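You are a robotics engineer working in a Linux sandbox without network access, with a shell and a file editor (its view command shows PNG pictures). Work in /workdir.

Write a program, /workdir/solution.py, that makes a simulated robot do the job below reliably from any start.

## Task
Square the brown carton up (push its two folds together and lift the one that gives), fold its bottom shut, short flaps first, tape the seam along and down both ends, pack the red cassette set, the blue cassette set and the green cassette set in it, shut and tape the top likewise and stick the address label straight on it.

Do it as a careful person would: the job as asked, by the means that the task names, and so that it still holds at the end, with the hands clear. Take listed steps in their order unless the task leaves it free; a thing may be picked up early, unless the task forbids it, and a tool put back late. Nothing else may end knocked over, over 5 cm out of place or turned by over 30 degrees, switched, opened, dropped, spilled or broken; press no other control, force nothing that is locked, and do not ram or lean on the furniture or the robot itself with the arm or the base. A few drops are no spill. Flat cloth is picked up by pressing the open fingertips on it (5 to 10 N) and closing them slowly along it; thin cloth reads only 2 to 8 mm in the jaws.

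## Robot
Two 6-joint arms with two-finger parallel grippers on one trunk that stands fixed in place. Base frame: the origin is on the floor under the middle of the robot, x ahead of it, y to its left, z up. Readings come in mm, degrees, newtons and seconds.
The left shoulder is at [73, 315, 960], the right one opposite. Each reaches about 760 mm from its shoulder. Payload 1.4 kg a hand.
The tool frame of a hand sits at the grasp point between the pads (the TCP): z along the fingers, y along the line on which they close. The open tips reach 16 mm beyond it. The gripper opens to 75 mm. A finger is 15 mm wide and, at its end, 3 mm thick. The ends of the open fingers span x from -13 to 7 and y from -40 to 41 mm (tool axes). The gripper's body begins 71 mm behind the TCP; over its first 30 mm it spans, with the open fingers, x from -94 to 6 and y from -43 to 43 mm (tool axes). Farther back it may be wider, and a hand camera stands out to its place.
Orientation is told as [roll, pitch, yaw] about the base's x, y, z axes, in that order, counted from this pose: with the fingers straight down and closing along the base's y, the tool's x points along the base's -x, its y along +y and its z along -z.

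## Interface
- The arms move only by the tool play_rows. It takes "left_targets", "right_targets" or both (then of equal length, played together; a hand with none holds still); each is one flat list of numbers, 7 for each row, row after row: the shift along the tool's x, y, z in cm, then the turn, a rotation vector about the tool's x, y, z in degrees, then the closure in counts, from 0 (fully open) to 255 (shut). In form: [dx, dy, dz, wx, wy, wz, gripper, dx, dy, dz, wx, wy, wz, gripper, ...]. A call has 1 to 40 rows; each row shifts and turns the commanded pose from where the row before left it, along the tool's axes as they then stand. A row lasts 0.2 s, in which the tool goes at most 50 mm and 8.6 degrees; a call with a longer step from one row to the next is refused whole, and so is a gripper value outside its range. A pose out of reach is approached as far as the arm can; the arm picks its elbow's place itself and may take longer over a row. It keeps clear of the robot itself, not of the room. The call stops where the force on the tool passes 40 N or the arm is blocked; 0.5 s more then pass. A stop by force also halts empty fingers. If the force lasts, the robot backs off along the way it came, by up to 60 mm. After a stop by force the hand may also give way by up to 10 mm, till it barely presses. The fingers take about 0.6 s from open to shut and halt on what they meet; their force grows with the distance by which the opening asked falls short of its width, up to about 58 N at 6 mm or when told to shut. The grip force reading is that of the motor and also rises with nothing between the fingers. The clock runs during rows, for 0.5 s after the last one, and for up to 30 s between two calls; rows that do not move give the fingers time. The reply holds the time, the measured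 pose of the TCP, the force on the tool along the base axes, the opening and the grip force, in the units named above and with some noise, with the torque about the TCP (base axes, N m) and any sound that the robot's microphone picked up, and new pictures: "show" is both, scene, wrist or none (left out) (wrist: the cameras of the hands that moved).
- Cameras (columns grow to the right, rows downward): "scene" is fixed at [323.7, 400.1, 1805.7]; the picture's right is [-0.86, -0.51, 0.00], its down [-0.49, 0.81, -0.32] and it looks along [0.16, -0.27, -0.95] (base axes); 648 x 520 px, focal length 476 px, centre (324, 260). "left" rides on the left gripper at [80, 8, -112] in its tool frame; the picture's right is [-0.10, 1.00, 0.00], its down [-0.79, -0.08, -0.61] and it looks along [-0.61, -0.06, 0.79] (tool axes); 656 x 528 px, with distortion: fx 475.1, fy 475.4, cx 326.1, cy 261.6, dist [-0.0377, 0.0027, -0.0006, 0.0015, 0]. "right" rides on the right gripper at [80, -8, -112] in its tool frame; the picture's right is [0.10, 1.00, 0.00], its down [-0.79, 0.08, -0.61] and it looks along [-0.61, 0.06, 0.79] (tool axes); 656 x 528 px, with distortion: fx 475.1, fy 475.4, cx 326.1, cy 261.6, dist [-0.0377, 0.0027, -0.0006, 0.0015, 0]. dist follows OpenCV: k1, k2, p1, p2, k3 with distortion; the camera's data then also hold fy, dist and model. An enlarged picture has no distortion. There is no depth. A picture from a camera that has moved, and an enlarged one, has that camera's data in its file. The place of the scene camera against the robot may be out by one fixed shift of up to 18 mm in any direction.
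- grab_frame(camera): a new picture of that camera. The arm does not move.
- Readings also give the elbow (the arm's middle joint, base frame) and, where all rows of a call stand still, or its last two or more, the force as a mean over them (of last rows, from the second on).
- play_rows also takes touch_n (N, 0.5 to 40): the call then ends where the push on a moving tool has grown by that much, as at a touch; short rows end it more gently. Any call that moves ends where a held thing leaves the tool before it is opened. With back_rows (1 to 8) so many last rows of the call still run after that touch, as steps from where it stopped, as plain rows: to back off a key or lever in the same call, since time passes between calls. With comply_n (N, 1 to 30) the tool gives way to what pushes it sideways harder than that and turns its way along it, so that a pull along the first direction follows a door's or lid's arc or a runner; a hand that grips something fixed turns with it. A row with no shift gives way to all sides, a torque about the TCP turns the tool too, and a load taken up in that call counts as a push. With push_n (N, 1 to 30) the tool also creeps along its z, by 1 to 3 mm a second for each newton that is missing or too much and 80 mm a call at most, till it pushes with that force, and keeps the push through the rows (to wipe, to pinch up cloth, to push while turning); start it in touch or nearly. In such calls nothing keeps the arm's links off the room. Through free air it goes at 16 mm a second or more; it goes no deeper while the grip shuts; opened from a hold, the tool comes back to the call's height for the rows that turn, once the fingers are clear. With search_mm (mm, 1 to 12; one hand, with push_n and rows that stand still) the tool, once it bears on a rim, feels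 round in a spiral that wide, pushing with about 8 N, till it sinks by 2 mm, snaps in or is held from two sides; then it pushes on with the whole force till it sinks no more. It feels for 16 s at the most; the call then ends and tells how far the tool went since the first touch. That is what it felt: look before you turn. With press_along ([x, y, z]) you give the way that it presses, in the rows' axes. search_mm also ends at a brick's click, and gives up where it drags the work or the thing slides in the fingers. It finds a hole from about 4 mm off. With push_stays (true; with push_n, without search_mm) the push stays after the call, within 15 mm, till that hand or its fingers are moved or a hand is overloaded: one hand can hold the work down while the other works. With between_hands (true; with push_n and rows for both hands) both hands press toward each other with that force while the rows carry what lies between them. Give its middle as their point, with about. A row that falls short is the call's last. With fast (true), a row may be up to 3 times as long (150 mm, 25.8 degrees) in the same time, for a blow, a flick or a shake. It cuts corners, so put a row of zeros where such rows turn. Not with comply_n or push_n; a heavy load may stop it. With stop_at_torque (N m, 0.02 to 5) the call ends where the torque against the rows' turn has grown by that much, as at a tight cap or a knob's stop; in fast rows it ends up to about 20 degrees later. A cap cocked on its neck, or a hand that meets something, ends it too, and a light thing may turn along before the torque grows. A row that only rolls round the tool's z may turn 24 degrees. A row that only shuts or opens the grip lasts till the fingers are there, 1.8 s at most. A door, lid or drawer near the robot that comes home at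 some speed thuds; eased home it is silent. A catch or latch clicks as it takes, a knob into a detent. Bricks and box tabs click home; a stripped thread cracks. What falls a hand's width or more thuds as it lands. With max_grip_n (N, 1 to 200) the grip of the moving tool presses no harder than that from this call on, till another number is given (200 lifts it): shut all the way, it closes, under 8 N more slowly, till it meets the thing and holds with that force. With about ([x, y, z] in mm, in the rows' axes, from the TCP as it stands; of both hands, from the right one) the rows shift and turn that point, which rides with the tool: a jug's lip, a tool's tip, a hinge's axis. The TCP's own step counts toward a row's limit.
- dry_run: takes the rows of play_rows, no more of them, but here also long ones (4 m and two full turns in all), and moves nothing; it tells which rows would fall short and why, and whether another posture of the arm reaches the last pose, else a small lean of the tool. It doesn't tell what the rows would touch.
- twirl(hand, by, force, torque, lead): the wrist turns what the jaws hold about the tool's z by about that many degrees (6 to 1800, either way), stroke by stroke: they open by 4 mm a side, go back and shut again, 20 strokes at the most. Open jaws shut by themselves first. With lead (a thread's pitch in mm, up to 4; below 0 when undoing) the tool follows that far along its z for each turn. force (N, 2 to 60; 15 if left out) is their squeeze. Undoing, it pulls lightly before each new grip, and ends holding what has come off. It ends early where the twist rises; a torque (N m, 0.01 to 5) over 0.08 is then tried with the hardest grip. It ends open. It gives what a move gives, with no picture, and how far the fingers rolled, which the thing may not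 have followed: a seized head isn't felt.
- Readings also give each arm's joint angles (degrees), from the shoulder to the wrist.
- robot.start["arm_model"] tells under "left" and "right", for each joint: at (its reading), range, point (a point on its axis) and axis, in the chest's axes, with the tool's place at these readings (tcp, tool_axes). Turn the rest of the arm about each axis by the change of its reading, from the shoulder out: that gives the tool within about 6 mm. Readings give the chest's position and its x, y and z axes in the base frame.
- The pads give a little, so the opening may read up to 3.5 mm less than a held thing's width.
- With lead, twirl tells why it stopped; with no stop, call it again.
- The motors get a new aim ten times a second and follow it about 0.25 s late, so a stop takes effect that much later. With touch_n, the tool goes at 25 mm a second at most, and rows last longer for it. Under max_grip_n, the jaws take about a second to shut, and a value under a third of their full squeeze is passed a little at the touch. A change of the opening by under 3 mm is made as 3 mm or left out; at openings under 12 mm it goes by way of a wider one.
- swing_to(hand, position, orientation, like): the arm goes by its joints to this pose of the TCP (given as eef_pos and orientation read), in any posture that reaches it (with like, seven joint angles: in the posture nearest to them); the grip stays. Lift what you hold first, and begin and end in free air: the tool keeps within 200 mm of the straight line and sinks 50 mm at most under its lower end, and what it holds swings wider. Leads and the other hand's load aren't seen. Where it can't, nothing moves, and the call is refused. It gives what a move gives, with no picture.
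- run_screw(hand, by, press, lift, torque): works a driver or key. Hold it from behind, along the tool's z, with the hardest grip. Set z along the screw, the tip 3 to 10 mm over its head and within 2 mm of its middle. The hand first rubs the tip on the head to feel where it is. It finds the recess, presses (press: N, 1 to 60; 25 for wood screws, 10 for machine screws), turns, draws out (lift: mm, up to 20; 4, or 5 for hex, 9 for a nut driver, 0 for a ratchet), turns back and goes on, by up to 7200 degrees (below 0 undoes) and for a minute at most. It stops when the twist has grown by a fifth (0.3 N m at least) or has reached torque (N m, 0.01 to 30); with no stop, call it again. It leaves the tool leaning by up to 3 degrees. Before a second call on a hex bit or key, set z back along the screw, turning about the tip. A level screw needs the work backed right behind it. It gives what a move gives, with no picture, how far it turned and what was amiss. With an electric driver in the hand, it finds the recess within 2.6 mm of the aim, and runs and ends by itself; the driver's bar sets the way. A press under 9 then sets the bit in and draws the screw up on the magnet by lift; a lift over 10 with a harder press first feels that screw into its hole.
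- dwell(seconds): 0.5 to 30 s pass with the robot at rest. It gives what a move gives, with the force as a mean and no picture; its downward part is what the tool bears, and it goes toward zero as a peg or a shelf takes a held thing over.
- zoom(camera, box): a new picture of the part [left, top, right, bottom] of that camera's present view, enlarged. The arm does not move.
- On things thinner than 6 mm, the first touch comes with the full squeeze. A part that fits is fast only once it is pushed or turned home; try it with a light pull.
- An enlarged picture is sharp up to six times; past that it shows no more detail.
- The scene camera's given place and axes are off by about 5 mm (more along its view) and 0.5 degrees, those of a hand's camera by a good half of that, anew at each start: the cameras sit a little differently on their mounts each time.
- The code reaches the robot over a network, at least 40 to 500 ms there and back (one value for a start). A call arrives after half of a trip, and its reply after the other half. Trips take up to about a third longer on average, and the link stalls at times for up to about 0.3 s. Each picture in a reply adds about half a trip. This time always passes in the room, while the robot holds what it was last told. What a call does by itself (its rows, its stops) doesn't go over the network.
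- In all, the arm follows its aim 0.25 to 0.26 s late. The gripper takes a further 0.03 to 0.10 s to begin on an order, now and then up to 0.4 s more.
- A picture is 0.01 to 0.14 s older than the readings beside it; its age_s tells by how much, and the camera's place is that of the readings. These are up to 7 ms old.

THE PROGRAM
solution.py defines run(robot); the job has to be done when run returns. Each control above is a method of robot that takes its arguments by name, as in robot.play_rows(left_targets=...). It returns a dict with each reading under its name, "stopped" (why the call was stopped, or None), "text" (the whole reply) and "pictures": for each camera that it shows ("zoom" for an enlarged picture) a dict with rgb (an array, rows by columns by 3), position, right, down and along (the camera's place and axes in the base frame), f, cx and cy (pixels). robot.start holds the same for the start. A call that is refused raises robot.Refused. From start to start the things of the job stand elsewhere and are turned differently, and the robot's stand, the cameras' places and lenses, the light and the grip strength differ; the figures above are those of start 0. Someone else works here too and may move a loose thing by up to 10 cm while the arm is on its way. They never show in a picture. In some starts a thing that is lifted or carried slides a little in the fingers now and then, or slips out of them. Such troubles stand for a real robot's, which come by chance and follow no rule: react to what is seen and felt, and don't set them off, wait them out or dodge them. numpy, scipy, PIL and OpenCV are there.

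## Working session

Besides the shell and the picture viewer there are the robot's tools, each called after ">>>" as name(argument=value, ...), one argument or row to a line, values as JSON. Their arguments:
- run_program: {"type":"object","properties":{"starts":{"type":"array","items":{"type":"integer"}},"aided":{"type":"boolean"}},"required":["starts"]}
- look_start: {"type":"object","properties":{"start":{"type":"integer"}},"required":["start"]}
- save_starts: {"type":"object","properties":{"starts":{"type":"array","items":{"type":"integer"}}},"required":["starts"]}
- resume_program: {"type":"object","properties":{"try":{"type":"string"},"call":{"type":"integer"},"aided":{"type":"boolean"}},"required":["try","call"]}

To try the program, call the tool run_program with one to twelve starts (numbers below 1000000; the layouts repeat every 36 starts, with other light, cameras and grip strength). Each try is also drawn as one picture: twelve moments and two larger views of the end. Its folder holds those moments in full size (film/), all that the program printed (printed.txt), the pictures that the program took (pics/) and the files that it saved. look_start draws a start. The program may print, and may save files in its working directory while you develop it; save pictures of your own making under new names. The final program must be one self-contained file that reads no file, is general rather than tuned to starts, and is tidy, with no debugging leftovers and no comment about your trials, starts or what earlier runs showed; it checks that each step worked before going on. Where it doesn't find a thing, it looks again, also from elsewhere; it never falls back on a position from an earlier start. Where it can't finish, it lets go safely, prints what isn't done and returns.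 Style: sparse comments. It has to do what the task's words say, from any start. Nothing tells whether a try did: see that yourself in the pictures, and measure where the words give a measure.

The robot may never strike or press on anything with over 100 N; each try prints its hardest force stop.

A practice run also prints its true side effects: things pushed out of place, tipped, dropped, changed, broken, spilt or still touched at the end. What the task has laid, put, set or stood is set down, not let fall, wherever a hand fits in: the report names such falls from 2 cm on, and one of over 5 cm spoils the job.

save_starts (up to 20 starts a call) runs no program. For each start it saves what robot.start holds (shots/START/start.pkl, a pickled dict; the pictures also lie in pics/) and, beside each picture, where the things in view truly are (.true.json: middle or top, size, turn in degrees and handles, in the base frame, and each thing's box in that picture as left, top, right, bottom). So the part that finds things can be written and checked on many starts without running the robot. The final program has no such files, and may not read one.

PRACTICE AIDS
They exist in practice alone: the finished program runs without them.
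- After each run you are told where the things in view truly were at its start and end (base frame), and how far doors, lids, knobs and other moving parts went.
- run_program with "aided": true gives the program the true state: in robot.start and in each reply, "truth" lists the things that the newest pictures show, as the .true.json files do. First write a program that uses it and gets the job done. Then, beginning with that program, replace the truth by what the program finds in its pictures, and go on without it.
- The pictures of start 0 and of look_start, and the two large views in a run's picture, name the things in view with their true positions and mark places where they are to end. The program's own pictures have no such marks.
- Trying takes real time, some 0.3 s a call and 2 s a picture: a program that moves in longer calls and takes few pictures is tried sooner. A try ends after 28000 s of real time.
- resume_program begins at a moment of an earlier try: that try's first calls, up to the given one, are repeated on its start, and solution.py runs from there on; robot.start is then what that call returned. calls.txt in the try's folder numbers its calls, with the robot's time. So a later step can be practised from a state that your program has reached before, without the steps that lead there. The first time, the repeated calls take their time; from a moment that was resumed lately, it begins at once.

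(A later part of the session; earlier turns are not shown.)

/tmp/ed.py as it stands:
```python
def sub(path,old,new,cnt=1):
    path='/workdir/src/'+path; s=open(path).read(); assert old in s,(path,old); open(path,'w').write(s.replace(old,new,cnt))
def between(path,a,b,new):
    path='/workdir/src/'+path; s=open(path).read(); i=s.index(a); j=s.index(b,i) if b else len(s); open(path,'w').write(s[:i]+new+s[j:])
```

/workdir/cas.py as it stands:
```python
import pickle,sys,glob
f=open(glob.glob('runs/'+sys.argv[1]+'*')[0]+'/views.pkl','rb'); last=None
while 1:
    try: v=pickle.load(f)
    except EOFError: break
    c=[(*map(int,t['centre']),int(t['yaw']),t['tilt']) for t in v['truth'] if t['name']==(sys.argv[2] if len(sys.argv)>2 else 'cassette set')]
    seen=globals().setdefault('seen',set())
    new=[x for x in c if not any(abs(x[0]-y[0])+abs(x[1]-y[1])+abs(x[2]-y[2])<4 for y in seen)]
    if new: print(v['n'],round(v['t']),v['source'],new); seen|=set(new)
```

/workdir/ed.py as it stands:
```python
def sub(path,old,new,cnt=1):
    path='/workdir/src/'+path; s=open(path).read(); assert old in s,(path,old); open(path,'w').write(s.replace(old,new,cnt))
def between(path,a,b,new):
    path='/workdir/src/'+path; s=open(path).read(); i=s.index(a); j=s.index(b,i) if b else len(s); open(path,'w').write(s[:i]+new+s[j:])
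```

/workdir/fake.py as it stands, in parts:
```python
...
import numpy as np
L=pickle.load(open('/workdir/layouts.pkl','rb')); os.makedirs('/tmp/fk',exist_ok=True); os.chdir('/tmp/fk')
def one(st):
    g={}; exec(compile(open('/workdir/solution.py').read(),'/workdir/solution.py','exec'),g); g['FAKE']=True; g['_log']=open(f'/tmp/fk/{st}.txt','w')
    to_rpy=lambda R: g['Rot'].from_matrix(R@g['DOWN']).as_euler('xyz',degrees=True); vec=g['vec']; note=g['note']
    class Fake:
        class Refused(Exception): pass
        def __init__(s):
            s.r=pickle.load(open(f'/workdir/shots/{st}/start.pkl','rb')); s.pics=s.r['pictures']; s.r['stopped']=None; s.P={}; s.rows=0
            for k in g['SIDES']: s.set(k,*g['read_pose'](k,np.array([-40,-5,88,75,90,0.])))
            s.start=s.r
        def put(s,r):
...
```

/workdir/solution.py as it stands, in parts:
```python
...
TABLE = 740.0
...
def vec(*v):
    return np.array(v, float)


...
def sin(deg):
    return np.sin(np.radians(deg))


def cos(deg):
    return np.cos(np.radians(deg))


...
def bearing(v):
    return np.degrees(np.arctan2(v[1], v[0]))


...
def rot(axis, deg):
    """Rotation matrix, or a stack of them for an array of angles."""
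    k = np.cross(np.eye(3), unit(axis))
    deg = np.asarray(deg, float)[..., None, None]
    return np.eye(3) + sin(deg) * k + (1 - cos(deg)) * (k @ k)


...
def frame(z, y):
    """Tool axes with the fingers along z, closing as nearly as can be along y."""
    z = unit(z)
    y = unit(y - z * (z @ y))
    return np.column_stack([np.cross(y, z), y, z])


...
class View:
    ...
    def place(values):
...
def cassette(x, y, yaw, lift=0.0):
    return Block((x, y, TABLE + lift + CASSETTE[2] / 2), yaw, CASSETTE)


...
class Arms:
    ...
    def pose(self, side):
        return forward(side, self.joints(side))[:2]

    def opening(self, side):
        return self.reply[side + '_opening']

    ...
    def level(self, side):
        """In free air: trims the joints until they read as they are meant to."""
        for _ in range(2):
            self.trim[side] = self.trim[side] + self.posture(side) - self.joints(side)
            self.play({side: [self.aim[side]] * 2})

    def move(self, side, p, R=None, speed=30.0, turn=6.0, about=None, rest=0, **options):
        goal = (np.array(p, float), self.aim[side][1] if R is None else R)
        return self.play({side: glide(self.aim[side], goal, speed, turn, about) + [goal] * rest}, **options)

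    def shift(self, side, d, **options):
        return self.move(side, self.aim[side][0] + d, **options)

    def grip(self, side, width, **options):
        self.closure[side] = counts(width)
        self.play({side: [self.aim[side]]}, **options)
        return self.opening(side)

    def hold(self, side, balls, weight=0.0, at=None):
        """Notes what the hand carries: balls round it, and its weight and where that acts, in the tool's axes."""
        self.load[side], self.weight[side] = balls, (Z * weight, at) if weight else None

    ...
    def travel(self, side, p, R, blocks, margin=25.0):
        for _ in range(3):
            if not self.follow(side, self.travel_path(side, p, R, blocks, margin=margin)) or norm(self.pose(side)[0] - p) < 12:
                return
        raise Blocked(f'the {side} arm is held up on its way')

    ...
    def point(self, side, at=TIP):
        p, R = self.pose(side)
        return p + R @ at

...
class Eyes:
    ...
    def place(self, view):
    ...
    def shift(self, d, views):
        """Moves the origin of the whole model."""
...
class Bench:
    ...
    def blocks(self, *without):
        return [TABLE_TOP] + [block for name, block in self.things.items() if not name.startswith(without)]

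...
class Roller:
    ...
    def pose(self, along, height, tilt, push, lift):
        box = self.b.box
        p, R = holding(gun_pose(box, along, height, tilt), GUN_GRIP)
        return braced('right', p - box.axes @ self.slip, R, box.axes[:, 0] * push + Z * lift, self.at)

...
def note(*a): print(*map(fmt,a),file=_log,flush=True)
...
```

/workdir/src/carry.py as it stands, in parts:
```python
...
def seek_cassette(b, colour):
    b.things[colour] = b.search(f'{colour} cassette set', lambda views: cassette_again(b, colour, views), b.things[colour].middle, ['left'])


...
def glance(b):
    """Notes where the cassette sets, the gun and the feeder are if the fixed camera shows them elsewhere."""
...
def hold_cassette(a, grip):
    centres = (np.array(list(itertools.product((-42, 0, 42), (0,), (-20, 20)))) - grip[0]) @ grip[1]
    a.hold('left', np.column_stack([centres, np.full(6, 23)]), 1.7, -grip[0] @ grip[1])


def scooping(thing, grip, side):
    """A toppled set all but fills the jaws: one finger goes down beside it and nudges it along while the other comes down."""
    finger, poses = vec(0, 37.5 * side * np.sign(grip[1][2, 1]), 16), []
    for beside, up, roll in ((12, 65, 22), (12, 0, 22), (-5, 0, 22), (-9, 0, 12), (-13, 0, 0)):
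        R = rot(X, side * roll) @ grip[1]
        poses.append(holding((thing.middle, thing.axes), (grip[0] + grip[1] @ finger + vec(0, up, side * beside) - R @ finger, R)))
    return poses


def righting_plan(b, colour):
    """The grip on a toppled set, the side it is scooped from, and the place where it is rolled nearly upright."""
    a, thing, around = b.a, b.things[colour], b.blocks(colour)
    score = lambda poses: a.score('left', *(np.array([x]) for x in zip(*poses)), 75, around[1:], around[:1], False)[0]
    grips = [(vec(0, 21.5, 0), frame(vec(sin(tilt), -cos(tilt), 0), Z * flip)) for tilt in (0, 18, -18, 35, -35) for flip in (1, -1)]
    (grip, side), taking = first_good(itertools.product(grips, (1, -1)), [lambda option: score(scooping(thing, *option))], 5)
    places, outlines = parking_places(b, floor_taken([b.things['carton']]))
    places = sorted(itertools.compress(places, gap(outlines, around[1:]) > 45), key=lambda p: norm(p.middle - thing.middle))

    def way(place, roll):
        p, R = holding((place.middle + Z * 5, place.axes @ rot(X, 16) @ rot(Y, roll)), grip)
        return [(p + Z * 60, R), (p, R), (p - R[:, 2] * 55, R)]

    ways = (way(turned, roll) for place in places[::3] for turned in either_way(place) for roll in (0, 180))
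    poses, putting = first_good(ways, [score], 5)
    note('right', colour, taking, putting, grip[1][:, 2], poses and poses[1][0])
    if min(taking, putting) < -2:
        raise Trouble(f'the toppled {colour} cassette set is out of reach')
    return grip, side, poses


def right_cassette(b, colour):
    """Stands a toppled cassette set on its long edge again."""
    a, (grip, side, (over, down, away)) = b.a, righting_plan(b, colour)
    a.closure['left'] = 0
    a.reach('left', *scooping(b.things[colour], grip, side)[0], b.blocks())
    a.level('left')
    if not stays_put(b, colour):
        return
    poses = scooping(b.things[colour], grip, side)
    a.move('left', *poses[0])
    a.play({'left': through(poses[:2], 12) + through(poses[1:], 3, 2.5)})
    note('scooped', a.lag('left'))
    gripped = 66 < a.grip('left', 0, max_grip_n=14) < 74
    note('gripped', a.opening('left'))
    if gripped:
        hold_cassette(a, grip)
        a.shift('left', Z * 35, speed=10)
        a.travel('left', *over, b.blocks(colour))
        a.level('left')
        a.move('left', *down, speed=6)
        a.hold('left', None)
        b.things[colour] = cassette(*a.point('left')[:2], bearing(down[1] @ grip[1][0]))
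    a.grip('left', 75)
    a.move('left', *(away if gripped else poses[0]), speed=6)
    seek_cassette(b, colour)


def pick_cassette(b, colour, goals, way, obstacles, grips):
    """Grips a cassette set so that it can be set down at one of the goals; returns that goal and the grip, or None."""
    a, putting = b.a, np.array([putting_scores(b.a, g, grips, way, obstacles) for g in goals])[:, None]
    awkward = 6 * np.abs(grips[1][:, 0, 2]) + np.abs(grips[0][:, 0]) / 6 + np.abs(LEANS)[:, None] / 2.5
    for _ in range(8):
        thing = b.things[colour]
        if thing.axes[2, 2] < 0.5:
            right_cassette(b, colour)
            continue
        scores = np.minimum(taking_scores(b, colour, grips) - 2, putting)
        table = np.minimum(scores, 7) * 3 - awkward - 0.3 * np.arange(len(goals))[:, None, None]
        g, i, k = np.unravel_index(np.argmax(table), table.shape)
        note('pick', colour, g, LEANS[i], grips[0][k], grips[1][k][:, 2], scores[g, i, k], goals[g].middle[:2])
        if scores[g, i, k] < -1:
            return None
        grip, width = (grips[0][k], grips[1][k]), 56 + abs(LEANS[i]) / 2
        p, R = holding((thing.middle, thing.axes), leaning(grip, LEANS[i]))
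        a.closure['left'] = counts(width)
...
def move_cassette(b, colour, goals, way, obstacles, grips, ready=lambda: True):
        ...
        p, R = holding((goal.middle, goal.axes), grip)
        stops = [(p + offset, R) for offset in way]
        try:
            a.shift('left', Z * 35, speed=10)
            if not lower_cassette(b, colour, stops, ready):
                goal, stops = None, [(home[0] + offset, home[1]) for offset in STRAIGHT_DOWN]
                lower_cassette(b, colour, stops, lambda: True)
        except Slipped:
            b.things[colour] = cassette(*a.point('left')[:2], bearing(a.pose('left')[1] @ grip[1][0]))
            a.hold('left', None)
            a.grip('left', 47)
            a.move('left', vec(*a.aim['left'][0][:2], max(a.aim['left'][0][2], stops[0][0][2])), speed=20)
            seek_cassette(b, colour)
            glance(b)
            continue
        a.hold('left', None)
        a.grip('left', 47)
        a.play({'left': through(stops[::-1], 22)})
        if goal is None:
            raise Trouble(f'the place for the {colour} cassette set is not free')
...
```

>>> run_program(
  starts=[20,3,25],
  aided=true,
)

```text
start 20: the program ran to its end; ended at 194 s after 107 calls; force stops 0; side effects: none; picture: runs/080_start20/film.png
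truly, at the start (base frame, mm): brown carton middle [442.0, 92.0, 742.0], turned -95.0 degrees; cassette set middle [628.0, 250.0, 776.0], turned -145.0 degrees; brown carton inside top [400.0, 95.0, 813.0], turned -95.0 degrees; cassette set middle [464.0, 300.0, 776.0], turned 72.0 degrees; cassette set middle [499.0, 453.0, 776.0], turned 58.0 degrees; address label middle [389.0, -288.0, 815.0], turned -98.0 degrees; brown carton back bottom flap middle [347.0, -41.0, 751.0], turned to 0.0 degrees (shut 90.0, open 0.0); brown carton front bottom flap middle [359.0, 99.0, 742.0], turned to 0.0 degrees (shut 90.0, open 0.0); brown carton back wall middle [431.0, -47.0, 751.0], turned to 178.0 degrees (shut 90.0, open 0.0); brown carton left bottom flap middle [365.0, 128.0, 748.0], turned to 0.0 degrees (shut 90.0, open 0.0); brown carton left wall middle [445.0, 122.0, 748.0], turned to 2.0 degrees (shut 90.0, open 0.0); brown carton back top flap middle [515.0, -54.0, 751.0], turned to 0.0 degrees (shut 90.0, open 0.0); brown carton left top flap middle [524.0, 116.0, 748.0], turned to 0.0 degrees (shut 90.0, open 0.0); brown carton front top flap middle [526.0, 85.0, 742.0], turned to 0.0 degrees (shut 90.0, open 0.0); label feeder middle [415.0, -291.0, 777.0], turned -98.0 degrees
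truly, at the end (base frame, mm): brown carton middle [442.0, 92.0, 742.0], turned -95.0 degrees; cassette set middle [661.0, 202.0, 758.0], turned -146.0 degrees; brown carton inside top [400.0, 95.0, 813.0], turned -95.0 degrees; cassette set middle [464.0, 300.0, 776.0], turned 72.0 degrees; cassette set middle [499.0, 453.0, 776.0], turned 58.0 degrees; address label middle [389.0, -288.0, 815.0], turned -98.0 degrees; brown carton left wall middle [445.0, 122.0, 748.0], turned to 2.0 degrees (shut 90.0, open 0.0); brown carton left top flap middle [524.0, 116.0, 748.0], turned to 0.0 degrees (shut 90.0, open 0.0); brown carton left bottom flap middle [365.0, 128.0, 748.0], turned to 0.0 degrees (shut 90.0, open 0.0); brown carton front top flap middle [526.0, 85.0, 742.0], turned to 0.0 degrees (shut 90.0, open 0.0); brown carton front bottom flap middle [359.0, 99.0, 742.0], turned to 0.0 degrees (shut 90.0, open 0.0); label feeder middle [415.0, -291.0, 777.0], turned -98.0 degrees; brown carton back wall middle [431.0, -47.0, 751.0], turned to 178.0 degrees (shut 90.0, open 0.0); brown carton back top flap middle [515.0, -54.0, 751.0], turned to 0.0 degrees (shut 90.0, open 0.0); brown carton back bottom flap middle [347.0, -41.0, 751.0], turned to 0.0 degrees (shut 90.0, open 0.0)
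truly, parts that move: brown carton back bottom flap turns from 90 (shut) to 0 (open) degrees: 0 at the start, 0 to 0 on the way, 0 at the end; brown carton front bottom flap turns from 90 (shut) to 0 (open) degrees: 0 at the start, 0 to 0 on the way, 0 at the end; brown carton back wall turns from 90 (shut) to 0 (open) degrees: 178 at the start, 178 to 178 on the way, 178 at the end; brown carton left bottom flap turns from 90 (shut) to 0 (open) degrees: 0 at the start, 0 to 0 on the way, 0 at the end; brown carton left wall turns from 90 (shut) to 0 (open) degrees: 2 at the start, 2 to 2 on the way, 2 at the end; brown carton back top flap turns from 90 (shut) to 0 (open) degrees: 0 at the start, 0 to 0 on the way, 0 at the end; brown carton left top flap turns from 90 (shut) to 0 (open) degrees: 0 at the start, 0 to 0 on the way, 0 at the end; brown carton front top flap turns from 90 (shut) to 0 (open) degrees: 0 at the start, 0 to 0 on the way, 0 at the end

start 3: the program ran to its end; ended at 322 s after 165 calls; force stops 0; side effects: none; picture: runs/080_start3/film.png
truly, at the start (base frame, mm): brown carton middle [409.0, 80.0, 742.0], turned -81.0 degrees; cassette set middle [423.0, 222.0, 776.0], turned -180.0 degrees; brown carton inside top [368.0, 73.0, 813.0], turned -81.0 degrees; cassette set middle [484.0, 311.0, 776.0], turned -7.0 degrees; cassette set middle [551.0, 417.0, 776.0], turned -30.0 degrees; address label middle [357.0, -320.0, 815.0], turned -75.0 degrees; brown carton back bottom flap middle [348.0, -71.0, 751.0], turned to 0.0 degrees (shut 90.0, open 0.0); brown carton front bottom flap middle [326.0, 67.0, 742.0], turned to 0.0 degrees (shut 90.0, open 0.0); brown carton back wall middle [431.0, -58.0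, 751.0], turned to 178.0 degrees (shut 90.0, open 0.0); brown carton left bottom flap middle [326.0, 97.0, 748.0], turned to 0.0 degrees (shut 90.0, open 0.0); brown carton left wall middle [405.0, 110.0, 748.0], turned to 2.0 degrees (shut 90.0, open 0.0); brown carton back top flap middle [513.0, -45.0, 751.0], turned to 0.0 degrees (shut 90.0, open 0.0); label feeder middle [382.0, -313.0, 777.0], turned -75.0 degrees; brown carton front top flap middle [492.0, 93.0, 742.0], turned to 0.0 degrees (shut 90.0, open 0.0); brown carton left top flap middle [483.0, 122.0, 748.0], turned to 0.0 degrees (shut 90.0, open 0.0)
truly, at the end (base frame, mm): cassette set middle [423.0, 222.0, 776.0], turned -180.0 degrees; brown carton inside top [368.0, 73.0, 813.0], turned -81.0 degrees; cassette set middle [484.0, 311.0, 776.0], turned -7.0 degrees; cassette set middle [492.0, 466.0, 776.0], turned -91.0 degrees; address label middle [357.0, -320.0, 815.0], turned -75.0 degrees; label feeder middle [382.0, -313.0, 777.0], turned -75.0 degrees; brown carton left wall middle [405.0, 110.0, 748.0], turned to 2.0 degrees (shut 90.0, open 0.0)
truly, parts that move: brown carton back bottom flap turns from 90 (shut) to 0 (open) degrees: 0 at the start, 0 to 0 on the way, 0 at the end; brown carton front bottom flap turns from 90 (shut) to 0 (open) degrees: 0 at the start, 0 to 0 on the way, 0 at the end; brown carton back wall turns from 90 (shut) to 0 (open) degrees: 178 at the start, 178 to 178 on the way, 178 at the end; brown carton left bottom flap turns from 90 (shut) to 0 (open) degrees: 0 at the start, 0 to 0 on the way, 0 at the end; brown carton left wall turns from 90 (shut) to 0 (open) degrees: 2 at the start, 2 to 2 on the way, 2 at the end; brown carton back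 top flap turns from 90 (shut) to 0 (open) degrees: 0 at the start, 0 to 0 on the way, 0 at the end; brown carton front top flap turns from 90 (shut) to 0 (open) degrees: 0 at the start, 0 to 0 on the way, 0 at the end; brown carton left top flap turns from 90 (shut) to 0 (open) degrees: 0 at the start, 0 to 0 on the way, 0 at the end

start 25: the program ran to its end; ended at 203 s after 123 calls; force stops 0; side effects: none; picture: runs/080_start25/film.png
truly, at the start (base frame, mm): brown carton middle [490.0, 52.0, 742.0], turned -92.0 degrees; cassette set middle [382.0, 279.0, 776.0], turned -84.0 degrees; brown carton inside top [448.0, 54.0, 813.0], turned -92.0 degrees; cassette set middle [552.0, 309.0, 776.0], turned 20.0 degrees; cassette set middle [572.0, 446.0, 776.0], turned 102.0 degrees; address label middle [381.0, -296.0, 815.0], turned -113.0 degrees; brown carton back bottom flap middle [401.0, -85.0, 751.0], turned to 0.0 degrees (shut 90.0, open 0.0); brown carton right bottom flap middle [403.0, -115.0, 744.0], turned to -0.0 degrees (shut 90.0, open 0.0); brown carton front bottom flap middle [406.0, 55.0, 742.0], turned to 0.0 degrees (shut 90.0, open 0.0); brown carton left bottom flap middle [411.0, 85.0, 748.0], turned to 0.0 degrees (shut 90.0, open 0.0); brown carton back wall middle [484.0, -88.0, 751.0], turned to 178.0 degrees (shut 90.0, open 0.0); brown carton left wall middle [491.0, 82.0, 748.0], turned to 2.0 degrees (shut 90.0, open 0.0); label feeder middle [405.0, -306.0, 777.0], turned -113.0 degrees; brown carton back top flap middle [568.0, -91.0, 751.0], turned to 0.0 degrees (shut 90.0, open 0.0); brown carton front top flap middle [573.0, 49.0, 742.0], turned to 0.0 degrees (shut 90.0, open 0.0); brown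 carton left top flap middle [571.0, 79.0, 748.0], turned to 0.0 degrees (shut 90.0, open 0.0)
truly, at the end (base frame, mm): brown carton middle [490.0, 52.0, 742.0], turned -92.0 degrees; cassette set middle [382.0, 279.0, 776.0], turned -84.0 degrees; brown carton inside top [448.0, 54.0, 813.0], turned -92.0 degrees; cassette set middle [583.0, 231.0, 758.0], turned 20.0 degrees; cassette set middle [572.0, 446.0, 776.0], turned 102.0 degrees; address label middle [381.0, -296.0, 815.0], turned -113.0 degrees; brown carton left top flap middle [571.0, 79.0, 748.0], turned to 0.0 degrees (shut 90.0, open 0.0); brown carton left wall middle [491.0, 82.0, 748.0], turned to 2.0 degrees (shut 90.0, open 0.0); brown carton left bottom flap middle [411.0, 85.0, 748.0], turned to 0.0 degrees (shut 90.0, open 0.0); brown carton front top flap middle [573.0, 49.0, 742.0], turned to 0.0 degrees (shut 90.0, open 0.0); brown carton front bottom flap middle [406.0, 55.0, 742.0], turned to 0.0 degrees (shut 90.0, open 0.0); leaflet middle [884.0, 165.0, 873.0], turned -94.0 degrees; label feeder middle [405.0, -306.0, 777.0], turned -113.0 degrees; brown carton back top flap middle [568.0, -91.0, 751.0], turned to 0.0 degrees (shut 90.0, open 0.0); brown carton back wall middle [484.0, -88.0, 751.0], turned to 178.0 degrees (shut 90.0, open 0.0); brown carton back bottom flap middle [401.0, -85.0, 751.0], turned to 0.0 degrees (shut 90.0, open 0.0)
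truly, parts that move: brown carton back bottom flap turns from 90 (shut) to 0 (open) degrees: 0 at the start, 0 to 0 on the way, 0 at the end; brown carton right bottom flap turns from 90 (shut) to 0 (open) degrees: -0 at the start, -0 to -0 on the way, -0 at the end; brown carton front bottom flap turns from 90 (shut) to 0 (open) degrees: 0 at the start, 0 to 0 on the way, 0 at the end; brown carton left bottom flap turns from 90 (shut) to 0 (open) degrees: 0 at the start, 0 to 0 on the way, 0 at the end; brown carton back wall turns from 90 (shut) to 0 (open) degrees: 178 at the start, 178 to 178 on the way, 178 at the end; brown carton left wall turns from 90 (shut) to 0 (open) degrees: 2 at the start, 2 to 2 on the way, 2 at the end; brown carton back top flap turns from 90 (shut) to 0 (open) degrees: 0 at the start, 0 to 0 on the way, 0 at the end; brown carton front top flap turns from 90 (shut) to 0 (open) degrees: 0 at the start, 0 to 0 on the way, 0 at the end
```

```bash
cd /workdir; for s in 20 25 3; do echo == $s; sed -n '/^topple/,$p' runs/080_start$s/log.txt | cut -c1-200 | tail -16; done
```

```text
== 20
now [662.8 198.3 758.5] 0.0 34.4 (((661.0 202.0 758.0) -146.0 90) ((464.0 300.0 776.0) 72.0 0) ((499.0 453.0 776.0) 58.0 0))
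right red -7.1 5 [ 0.57 -0.82  0.  ] [434.2 557.9 786.9]
Traceback (most recent call last):
  File "solution.py", line 3017, in run
    if 'extra' in globals(): extra(b); save(b,'x')
                             ~~~~~^^^
  File "solution.py", line 3051, in extra
    right_cassette(b,c)
    ~~~~~~~~~~~~~~^^^^^
  File "solution.py", line 1403, in right_cassette
    a, (grip, side, (over, down, away)) = b.a, righting_plan(b, colour)
                                               ~~~~~~~~~~~~~^^^^^^^^^^^
  File "solution.py", line 1397, in righting_plan
    raise Trouble(f'the toppled {colour} cassette set is out of reach')
<run_path>.Trouble: the toppled red cassette set is out of reach

== 25
                             ~~~~~^^^
  File "solution.py", line 3051, in extra
    right_cassette(b,c)
    ~~~~~~~~~~~~~~^^^^^
  File "solution.py", line 1418, in right_cassette
    a.travel('left', *over, b.blocks(colour))
    ~~~~~~~~^^^^^^^^^^^^^^^^^^^^^^^^^^^^^^^^^
  File "solution.py", line 974, in travel
    if not self.follow(side, self.travel_path(side, p, R, blocks, margin=margin)) or norm(self.pose(side)[0] - p) < 12:
           ~~~~~~~~~~~^^^^^^^^^^^^^^^^^^^^^^^^^^^^^^^^^^^^^^^^^^^^^^^^^^^^^^^^^^^
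  File "solution.py", line 875, in follow
    stopped = self.play({side: path}, **options)
  File "solution.py", line 868, in play
    raise Slipped('a thing keeps slipping out of the fingers')
<run_path>.Slipped: a thing keeps slipping out of the fingers

== 3
topple green 60.0
now [579.2 473.5 758.5] 0.0 151.1 (((423.0 222.0 776.0) -180.0 0) ((484.0 311.0 776.0) -7.0 0) ((584.0 475.0 758.0) -29.0 90))
right green 5 5 [-0.57 -0.82  0.  ] [554.2 457.9 786.9]
scooped [-0.4  1.   1.8]
gripped 71.4
now [581.3 400.4 758.5] 0.0 -153.0 (((423.0 222.0 776.0) -180.0 0) ((484.0 311.0 776.0) -7.0 0) ((586.0 401.0 758.0) 27.0 90))
right green 5 5 [-0.31 -0.95  0.  ] [554.2 437.9 786.9]
now [510.5 455.6 758.5] 0.0 -156.2 (((423.0 222.0 776.0) -180.0 0) ((484.0 311.0 776.0) -7.0 0) ((515.0 456.0 758.0) 24.0 90))
right green 5 5 [-0.31 -0.95  0.  ] [483.8 460.  786.9]
scooped [-0.7   0.57 -0.86]
gripped 71.1
== checkpoint x call 165 t 320.4 cpu 47.2
DONE
```

```bash
cd /workdir && sed -n '/^topple/,$p' runs/080_start25/log.txt | cut -c1-200 | head -12; python3 cas.py 080_start3 | tail; tail -32 runs/080_start3/calls.txt | cut -c1-150 | head -0; grep -n "" runs/080_start3/calls.txt | sed -n '118,140p' | cut -c1-120
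```

```text
topple blue 60.0
topple blue 60.0
now [573.3 242.4 758.5] 0.0 19.9 (((382.0 279.0 776.0) -84.0 0) ((577.0 243.0 758.0) 20.0 90) ((572.0 446.0 776.0) 102.0 0))
right blue 5 5 [ 0.31 -0.95  0.  ] [419.2 457.9 786.9]
scooped [-0.73  0.12 -0.12]
gripped 70.8
STOP 202.9 stopped in row 5 (left hand): the held thing left the tool; the commanded pose is now the measured one
Traceback (most recent call last):
  File "solution.py", line 3017, in run
    if 'extra' in globals(): extra(b); save(b,'x')
                             ~~~~~^^^
  File "solution.py", line 3051, in extra
1 0 scene [(423, 222, 776, -180, 0), (484, 311, 776, -7, 0), (551, 417, 776, -30, 0)]
102 200 left [(584, 475, 758, -29, 90)]
130 255 left [(586, 401, 758, 27, 90)]
140 270 left [(515, 456, 758, 24, 90)]
164 320 left [(492, 466, 776, -91, 0)]
118:118 229.2 s play_rows
119:119 234.3 s play_rows
120:120 235.5 s play_rows
121:121 237.2 s play_rows
122:122 241.3 s play_rows
123:123 242.5 s play_rows
124:124 243.7 s play_rows
125:125 246.6 s play_rows
126:126 247.6 s play_rows
127:127 250.4 s play_rows
128:128 254.0 s play_rows
129:129 255.3 s dwell
130:130 255.7 s grab_frame
131:131 256.2 s zoom
132:132 260.0 s play_rows
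133:133 261.3 s dwell
134:134 261.6 s grab_frame
135:135 262.1 s zoom
136:136 266.7 s play_rows
137:137 267.9 s play_rows
138:138 269.1 s play_rows
139:139 270.4 s dwell
140:140 270.8 s grab_frame
```

View /workdir/runs/080_start3/film.png

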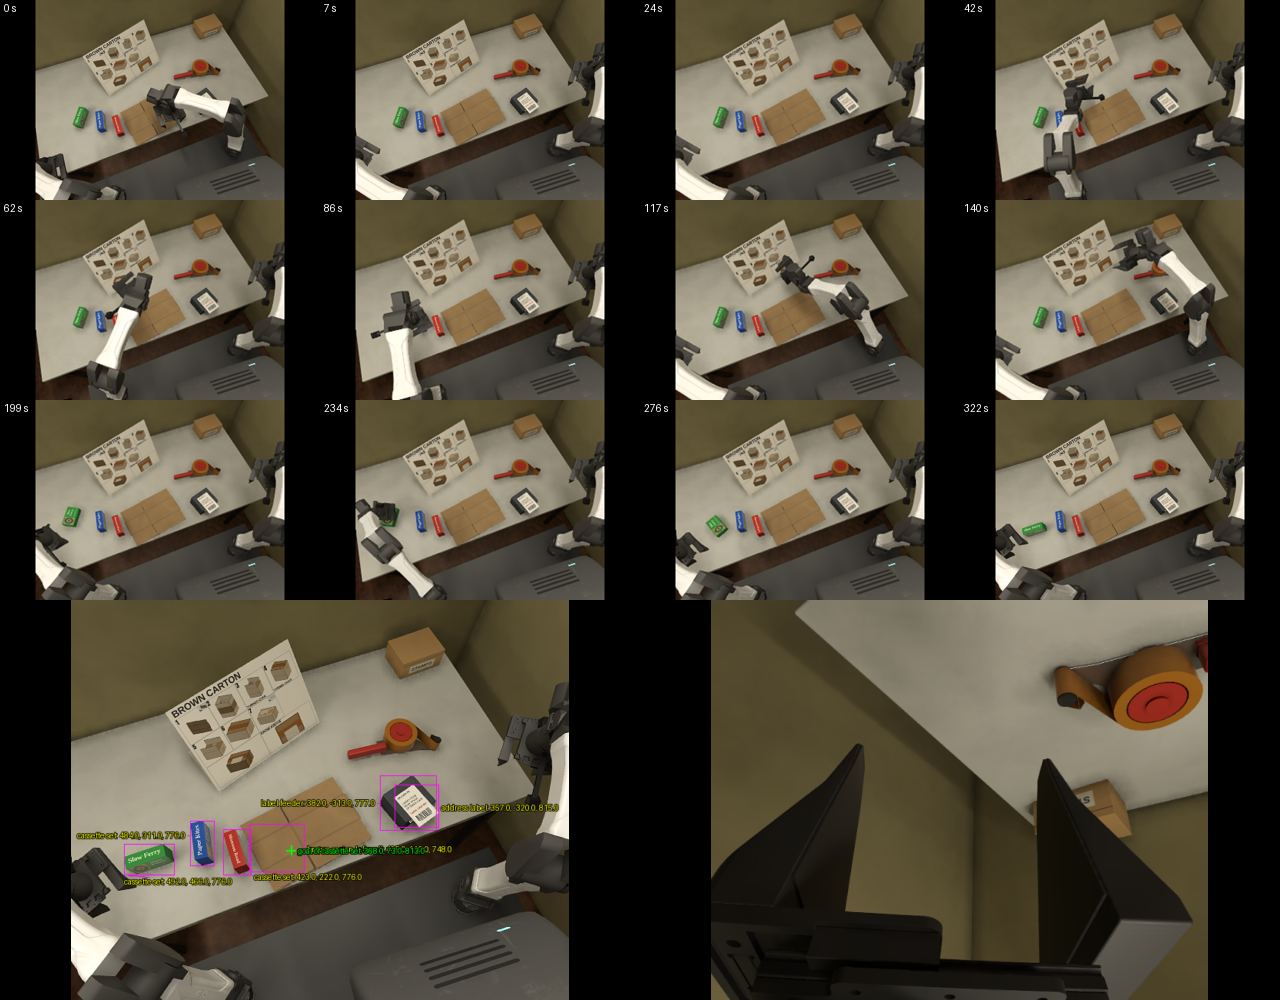

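```bash
cd /workdir && cat > /tmp/e9.py <<'EOF'
import sys; sys.path.insert(0,'/workdir')
from ed import *
sub('carry.py','((12, 65, 22), (12, 0, 22), (-5, 0, 22), (-9, 0, 12), (-13, 0, 0))','((12, 70, 22), (12, 6, 22), (-5, 6, 22), (-9, 6, 12), (-13, 6, 0), (-13, 0, 0))')
sub('carry.py','''(vec(0, 21.5, 0), frame(vec(sin(tilt), -cos(tilt), 0), Z * flip)) for tilt in (0, 18, -18, 35, -35)''','''(vec(0, 16 * cos(tilt), 0), frame(vec(sin(tilt), -cos(tilt), 0), Z * flip)) for tilt in (0, 18, -18, 35, -35, 48, -48)''')
sub('carry.py','(place.middle + Z * 5, place.axes @ rot(X, 16) @ rot(Y, roll))','(place.middle, place.axes @ rot(X, 14) @ rot(Y, roll))')
between('carry.py','''    note('gripped', a.opening('left'))''','def pick_cassette','''    note('gripped', a.opening('left'))
    if not gripped:
        a.grip('left', 75)
        a.move('left', *poses[0], speed=10)
        return seek_cassette(b, colour)
    hold_cassette(a, grip)
    try:
        a.shift('left', Z * 35, speed=10)
        a.travel('left', *over, b.blocks(colour))
        a.level('left')
        a.move('left', *down, speed=6)
    except Slipped:
        return lose_cassette(b, colour, grip)
    a.hold('left', None)
    b.things[colour] = cassette(*a.point('left')[:2], bearing(down[1] @ grip[1][0]))
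    a.grip('left', 75)
    a.move('left', *away, speed=6)
    seek_cassette(b, colour)


''')
sub('carry.py','def scooping(','''def lose_cassette(b, colour, grip):
    """Finds a set that has slipped out of the fingers, and whatever it may have struck."""
    a = b.a
    b.things[colour] = cassette(*a.point('left')[:2], bearing(a.pose('left')[1] @ grip[1][0]))
    a.hold('left', None)
    a.grip('left', 47)
    a.shift('left', Z * np.clip(TABLE + 160 - a.point('left')[2], 0, 100), speed=20)
    seek_cassette(b, colour)
    glance(b)


def scooping(''')
between('carry.py','''            b.things[colour] = cassette(*a.point('left')[:2], bearing(a.pose('left')[1] @ grip[1][0]))
            a.hold('left', None)
            a.grip('left', 47)
            a.move(''','''            continue
        a.hold('left', None)''','''            lose_cassette(b, colour, grip)
''')
EOF
python3 /tmp/e9.py; ./mk3.sh 12 -; python3 -c "
import ast;ast.parse(open('solution.py').read())"; cp solution.py /tmp/sol_fake.py; sed -i "s|open('/workdir/solution.py').read(),'/workdir/solution.py'|open(SOL).read(),SOL|; s|^L=pickle|SOL=os.environ.get('SOL','/workdir/solution.py'); L=pickle|" fake.py; SOL=/tmp/sol_fake.py OMP_NUM_THREADS=1 nohup python3 fake.py > /tmp/fake_all.txt 2>&1 &
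sleep 1
```

```text
(no output)
```

>>> run_program(
  starts=[24,25,26,27,28,29,30,31,32,33,34,35],
  aided=true,
)

```text
start 24: the program ran to its end; ended at 1144 s after 566 calls; force stops 0; side effects: none; picture: runs/081_start24/film.png
truly, at the start (base frame, mm): brown carton middle [349.0, 130.0, 742.0], turned -71.0 degrees; cassette set middle [541.0, 336.0, 776.0], turned 108.0 degrees; brown carton inside top [309.0, 117.0, 813.0], turned -71.0 degrees; cassette set middle [379.0, 317.0, 776.0], turned -24.0 degrees; cassette set middle [406.0, 455.0, 776.0], turned 62.0 degrees; address label middle [361.0, -273.0, 815.0], turned -92.0 degrees; brown carton back bottom flap middle [314.0, -29.0, 751.0], turned to 0.0 degrees (shut 90.0, open 0.0); brown carton back wall middle [394.0, -2.0, 751.0], turned to 178.0 degrees (shut 90.0, open 0.0); brown carton front bottom flap middle [270.0, 104.0, 742.0], turned to 0.0 degrees (shut 90.0, open 0.0); brown carton left bottom flap middle [264.0, 134.0, 748.0], turned to 0.0 degrees (shut 90.0, open 0.0); brown carton left wall middle [339.0, 159.0, 748.0], turned to 2.0 degrees (shut 90.0, open 0.0); brown carton back top flap middle [473.0, 25.0, 751.0], turned to 0.0 degrees (shut 90.0, open 0.0); brown carton front top flap middle [429.0, 157.0, 742.0], turned to 0.0 degrees (shut 90.0, open 0.0); brown carton left top flap middle [415.0, 184.0, 748.0], turned to 0.0 degrees (shut 90.0, open 0.0); label feeder middle [387.0, -274.0, 777.0], turned -92.0 degrees
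truly, at the end (base frame, mm): brown carton middle [522.0, 140.0, 859.0], turned 156.0 degrees; cassette set middle [256.0, 500.0, 776.0], turned 91.0 degrees; brown carton inside top [493.0, 75.0, 901.0], turned 156.0 degrees; cassette set middle [374.0, 483.0, 776.0], turned -30.0 degrees; cassette set middle [299.0, 403.0, 776.0], turned 30.0 degrees; address label middle [361.0, -273.0, 815.0], turned -92.0 degrees; label feeder middle [387.0, -274.0, 777.0], turned -92.0 degrees; brown carton right wall middle [400.0, 116.0, 859.0], turned to 89.8 degrees (shut 90.0, open 0.0); brown carton right bottom flap middle [432.0, 101.0, 903.0], turned to 89.9 degrees (shut 90.0, open 0.0)
truly, parts that move: brown carton back bottom flap turns from 90 (shut) to 0 (open) degrees: 0 at the start, -15.3 to 90.3 on the way, 90.2 at the end; brown carton back wall turns from 90 (shut) to 0 (open) degrees: 178 at the start, 60.1 to 178 on the way, 90.2 at the end; brown carton front bottom flap turns from 90 (shut) to 0 (open) degrees: 0 at the start, -1.1 to 90.3 on the way, 90.2 at the end; brown carton left bottom flap turns from 90 (shut) to 0 (open) degrees: 0 at the start, 0 to 96.7 on the way, 89.9 at the end; brown carton left wall turns from 90 (shut) to 0 (open) degrees: 2 at the start, 2 to 119.9 on the way, 89.8 at the end; brown carton back top flap turns from 90 (shut) to 0 (open) degrees: 0 at the start, -0.1 to 1.4 on the way, -0.1 at the end; brown carton front top flap turns from 90 (shut) to 0 (open) degrees: 0 at the start, 0 to 4.1 on the way, 1.4 at the end; brown carton left top flap turns from 90 (shut) to 0 (open) degrees: 0 at the start, 0 to 0.5 on the way, 0.4 at the end

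start 25: the program ran to its end; ended at 1249 s after 760 calls; force stops 0; side effects: none; picture: runs/081_start25/film.png
truly, at the start (base frame, mm): brown carton middle [490.0, 52.0, 742.0], turned -92.0 degrees; cassette set middle [382.0, 279.0, 776.0], turned -84.0 degrees; brown carton inside top [448.0, 54.0, 813.0], turned -92.0 degrees; cassette set middle [552.0, 309.0, 776.0], turned 20.0 degrees; cassette set middle [572.0, 446.0, 776.0], turned 102.0 degrees; address label middle [381.0, -296.0, 815.0], turned -113.0 degrees; brown carton back bottom flap middle [401.0, -85.0, 751.0], turned to 0.0 degrees (shut 90.0, open 0.0); brown carton right bottom flap middle [403.0, -115.0, 744.0], turned to -0.0 degrees (shut 90.0, open 0.0); brown carton front bottom flap middle [406.0, 55.0, 742.0], turned to 0.0 degrees (shut 90.0, open 0.0); brown carton left bottom flap middle [411.0, 85.0, 748.0], turned to 0.0 degrees (shut 90.0, open 0.0); brown carton back wall middle [484.0, -88.0, 751.0], turned to 178.0 degrees (shut 90.0, open 0.0); brown carton left wall middle [491.0, 82.0, 748.0], turned to 2.0 degrees (shut 90.0, open 0.0); label feeder middle [405.0, -306.0, 777.0], turned -113.0 degrees; brown carton back top flap middle [568.0, -91.0, 751.0], turned to 0.0 degrees (shut 90.0, open 0.0); brown carton front top flap middle [573.0, 49.0, 742.0], turned to 0.0 degrees (shut 90.0, open 0.0); brown carton left top flap middle [571.0, 79.0, 748.0], turned to 0.0 degrees (shut 90.0, open 0.0)
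truly, at the end (base frame, mm): brown carton middle [469.0, -112.0, 790.0], turned 150.0 degrees; address label middle [495.0, -72.0, 840.0], turned -119.0 degrees; brown carton right top flap middle [445.0, -14.0, 834.0], turned to 89.8 degrees (shut 90.0, open 0.0); brown carton front top flap middle [486.0, -81.0, 838.0], turned to 90.1 degrees (shut 90.0, open 0.0); brown carton back top flap middle [517.0, -15.0, 838.0], turned to 90.1 degrees (shut 90.0, open 0.0); brown carton right wall middle [413.0, 2.0, 790.0], turned to 87.6 degrees (shut 90.0, open 0.0); brown carton left top flap middle [559.0, -82.0, 834.0], turned to 89.8 degrees (shut 90.0, open 0.0); brown carton back wall middle [534.0, 16.0, 790.0], turned to 92.4 degrees (shut 90.0, open 0.0); brown carton left wall middle [590.0, -98.0, 790.0], turned to 87.6 degrees (shut 90.0, open 0.0); label feeder middle [405.0, -306.0, 777.0], turned -113.0 degrees
truly, parts that move: brown carton back bottom flap turns from 90 (shut) to 0 (open) degrees: 0 at the start, -14.7 to 90.1 on the way, 90 at the end; brown carton right bottom flap turns from 90 (shut) to 0 (open) degrees: -0 at the start, -0.1 to 96.8 on the way, 89.7 at the end; brown carton front bottom flap turns from 90 (shut) to 0 (open) degrees: 0 at the start, -0.1 to 90.4 on the way, 90 at the end; brown carton left bottom flap turns from 90 (shut) to 0 (open) degrees: 0 at the start, -1.5 to 100.3 on the way, 89.7 at the end; brown carton back wall turns from 90 (shut) to 0 (open) degrees: 178 at the start, 61.4 to 178 on the way, 92.4 at the end; brown carton left wall turns from 90 (shut) to 0 (open) degrees: 2 at the start, 2 to 118.6 on the way, 87.6 at the end; brown carton back top flap turns from 90 (shut) to 0 (open) degrees: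 0 at the start, -1.2 to 90.1 on the way, 90.1 at the end; brown carton front top flap turns from 90 (shut) to 0 (open) degrees: 0 at the start, -0.9 to 90.3 on the way, 90.1 at the end

start 26: the program ran to its end; ended at 1274 s after 776 calls; force stops 0; side effects: none; picture: runs/081_start26/film.png
truly, at the start (base frame, mm): brown carton middle [440.0, 122.0, 742.0], turned -80.0 degrees; cassette set middle [503.0, 311.0, 776.0], turned 6.0 degrees; brown carton inside top [398.0, 115.0, 813.0], turned -80.0 degrees; cassette set middle [369.0, 325.0, 776.0], turned -115.0 degrees; cassette set middle [516.0, 554.0, 776.0], turned 154.0 degrees; address label middle [337.0, -248.0, 815.0], turned -87.0 degrees; label feeder middle [363.0, -247.0, 777.0], turned -87.0 degrees; red tape gun middle [563.0, -283.0, 769.0], turned -110.0 degrees; brown carton right bottom flap middle [389.0, -59.0, 744.0], turned to -0.0 degrees (shut 90.0, open 0.0); brown carton back bottom flap middle [381.0, -30.0, 751.0], turned to 0.0 degrees (shut 90.0, open 0.0); brown carton right wall middle [468.0, -46.0, 744.0], turned to 2.0 degrees (shut 90.0, open 0.0); brown carton back wall middle [463.0, -16.0, 751.0], turned to 178.0 degrees (shut 90.0, open 0.0)
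truly, at the end (base frame, mm): brown carton middle [459.0, -57.0, 790.0], turned 165.0 degrees; address label middle [478.0, -11.0, 840.0], turned -104.0 degrees; brown carton back top flap middle [485.0, 47.0, 838.0], turned to 90.2 degrees (shut 90.0, open 0.0); brown carton right top flap middle [413.0, 30.0, 834.0], turned to 89.9 degrees (shut 90.0, open 0.0); brown carton front top flap middle [468.0, -23.0, 838.0], turned to 90.2 degrees (shut 90.0, open 0.0); brown carton back wall middle [495.0, 82.0, 790.0], turned to 90.5 degrees (shut 90.0, open 0.0); brown carton right wall middle [378.0, 39.0, 790.0], turned to 89.5 degrees (shut 90.0, open 0.0); brown carton left top flap middle [540.0, -5.0, 834.0], turned to 89.9 degrees (shut 90.0, open 0.0); brown carton right bottom flap middle [413.0, 30.0, 745.0], turned to 89.7 degrees (shut 90.0, open 0.0); brown carton left wall middle [575.0, -14.0, 790.0], turned to 89.5 degrees (shut 90.0, open 0.0); label feeder middle [363.0, -247.0, 777.0], turned -87.0 degrees; leaflet middle [787.0, 155.0, 873.0], turned -77.0 degrees
truly, parts that move: brown carton right bottom flap turns from 90 (shut) to 0 (open) degrees: -0 at the start, -0.1 to 98.6 on the way, 89.7 at the end; brown carton back bottom flap turns from 90 (shut) to 0 (open) degrees: 0 at the start, -14.9 to 90.3 on the way, 90 at the end; brown carton right wall turns from 90 (shut) to 0 (open) degrees: 2 at the start, 2 to 121.2 on the way, 89.5 at the end; brown carton back wall turns from 90 (shut) to 0 (open) degrees: 178 at the start, 58.8 to 178 on the way, 90.5 at the end; brown carton back top flap turns from 90 (shut) to 0 (open) degrees: 0 at the start, -0.4 to 90.3 on the way, 90.2 at the end; brown carton right top flap turns from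 90 (shut) to 0 (open) degrees: -0 at the start, -1.6 to 99.9 on the way, 89.9 at the end; brown carton front top flap turns from 90 (shut) to 0 (open) degrees: 0 at the start, -1.2 to 90.3 on the way, 90.2 at the end; brown carton left top flap turns from 90 (shut) to 0 (open) degrees: 0 at the start, -0.2 to 99.1 on the way, 89.9 at the end

start 27: the program ran to its end; ended at 754 s after 365 calls; force stops 0; side effects: none; picture: runs/081_start27/film.png
truly, at the start (base frame, mm): brown carton middle [354.0, 116.0, 742.0], turned -89.0 degrees; cassette set middle [425.0, 267.0, 776.0], turned -2.0 degrees; brown carton inside top [312.0, 116.0, 813.0], turned -89.0 degrees; cassette set middle [276.0, 290.0, 776.0], turned 156.0 degrees; cassette set middle [395.0, 423.0, 776.0], turned -52.0 degrees; address label middle [273.0, -213.0, 815.0], turned -106.0 degrees; brown carton back bottom flap middle [272.0, -25.0, 751.0], turned to 0.0 degrees (shut 90.0, open 0.0); brown carton back wall middle [356.0, -24.0, 751.0], turned to 178.0 degrees (shut 90.0, open 0.0); brown carton front bottom flap middle [271.0, 115.0, 742.0], turned to 0.0 degrees (shut 90.0, open 0.0); brown carton right wall middle [356.0, -54.0, 744.0], turned to 2.0 degrees (shut 90.0, open 0.0); brown carton left bottom flap middle [274.0, 146.0, 748.0], turned to 0.0 degrees (shut 90.0, open 0.0); brown carton left wall middle [354.0, 147.0, 748.0], turned to 2.0 degrees (shut 90.0, open 0.0); brown carton back top flap middle [440.0, -22.0, 751.0], turned to 0.0 degrees (shut 90.0, open 0.0); brown carton right top flap middle [436.0, -53.0, 744.0], turned to -0.0 degrees (shut 90.0, open 0.0); brown carton front top flap middle [438.0, 117.0, 742.0], turned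 to 0.0 degrees (shut 90.0, open 0.0); brown carton left top flap middle [434.0, 147.0, 748.0], turned to 0.0 degrees (shut 90.0, open 0.0)
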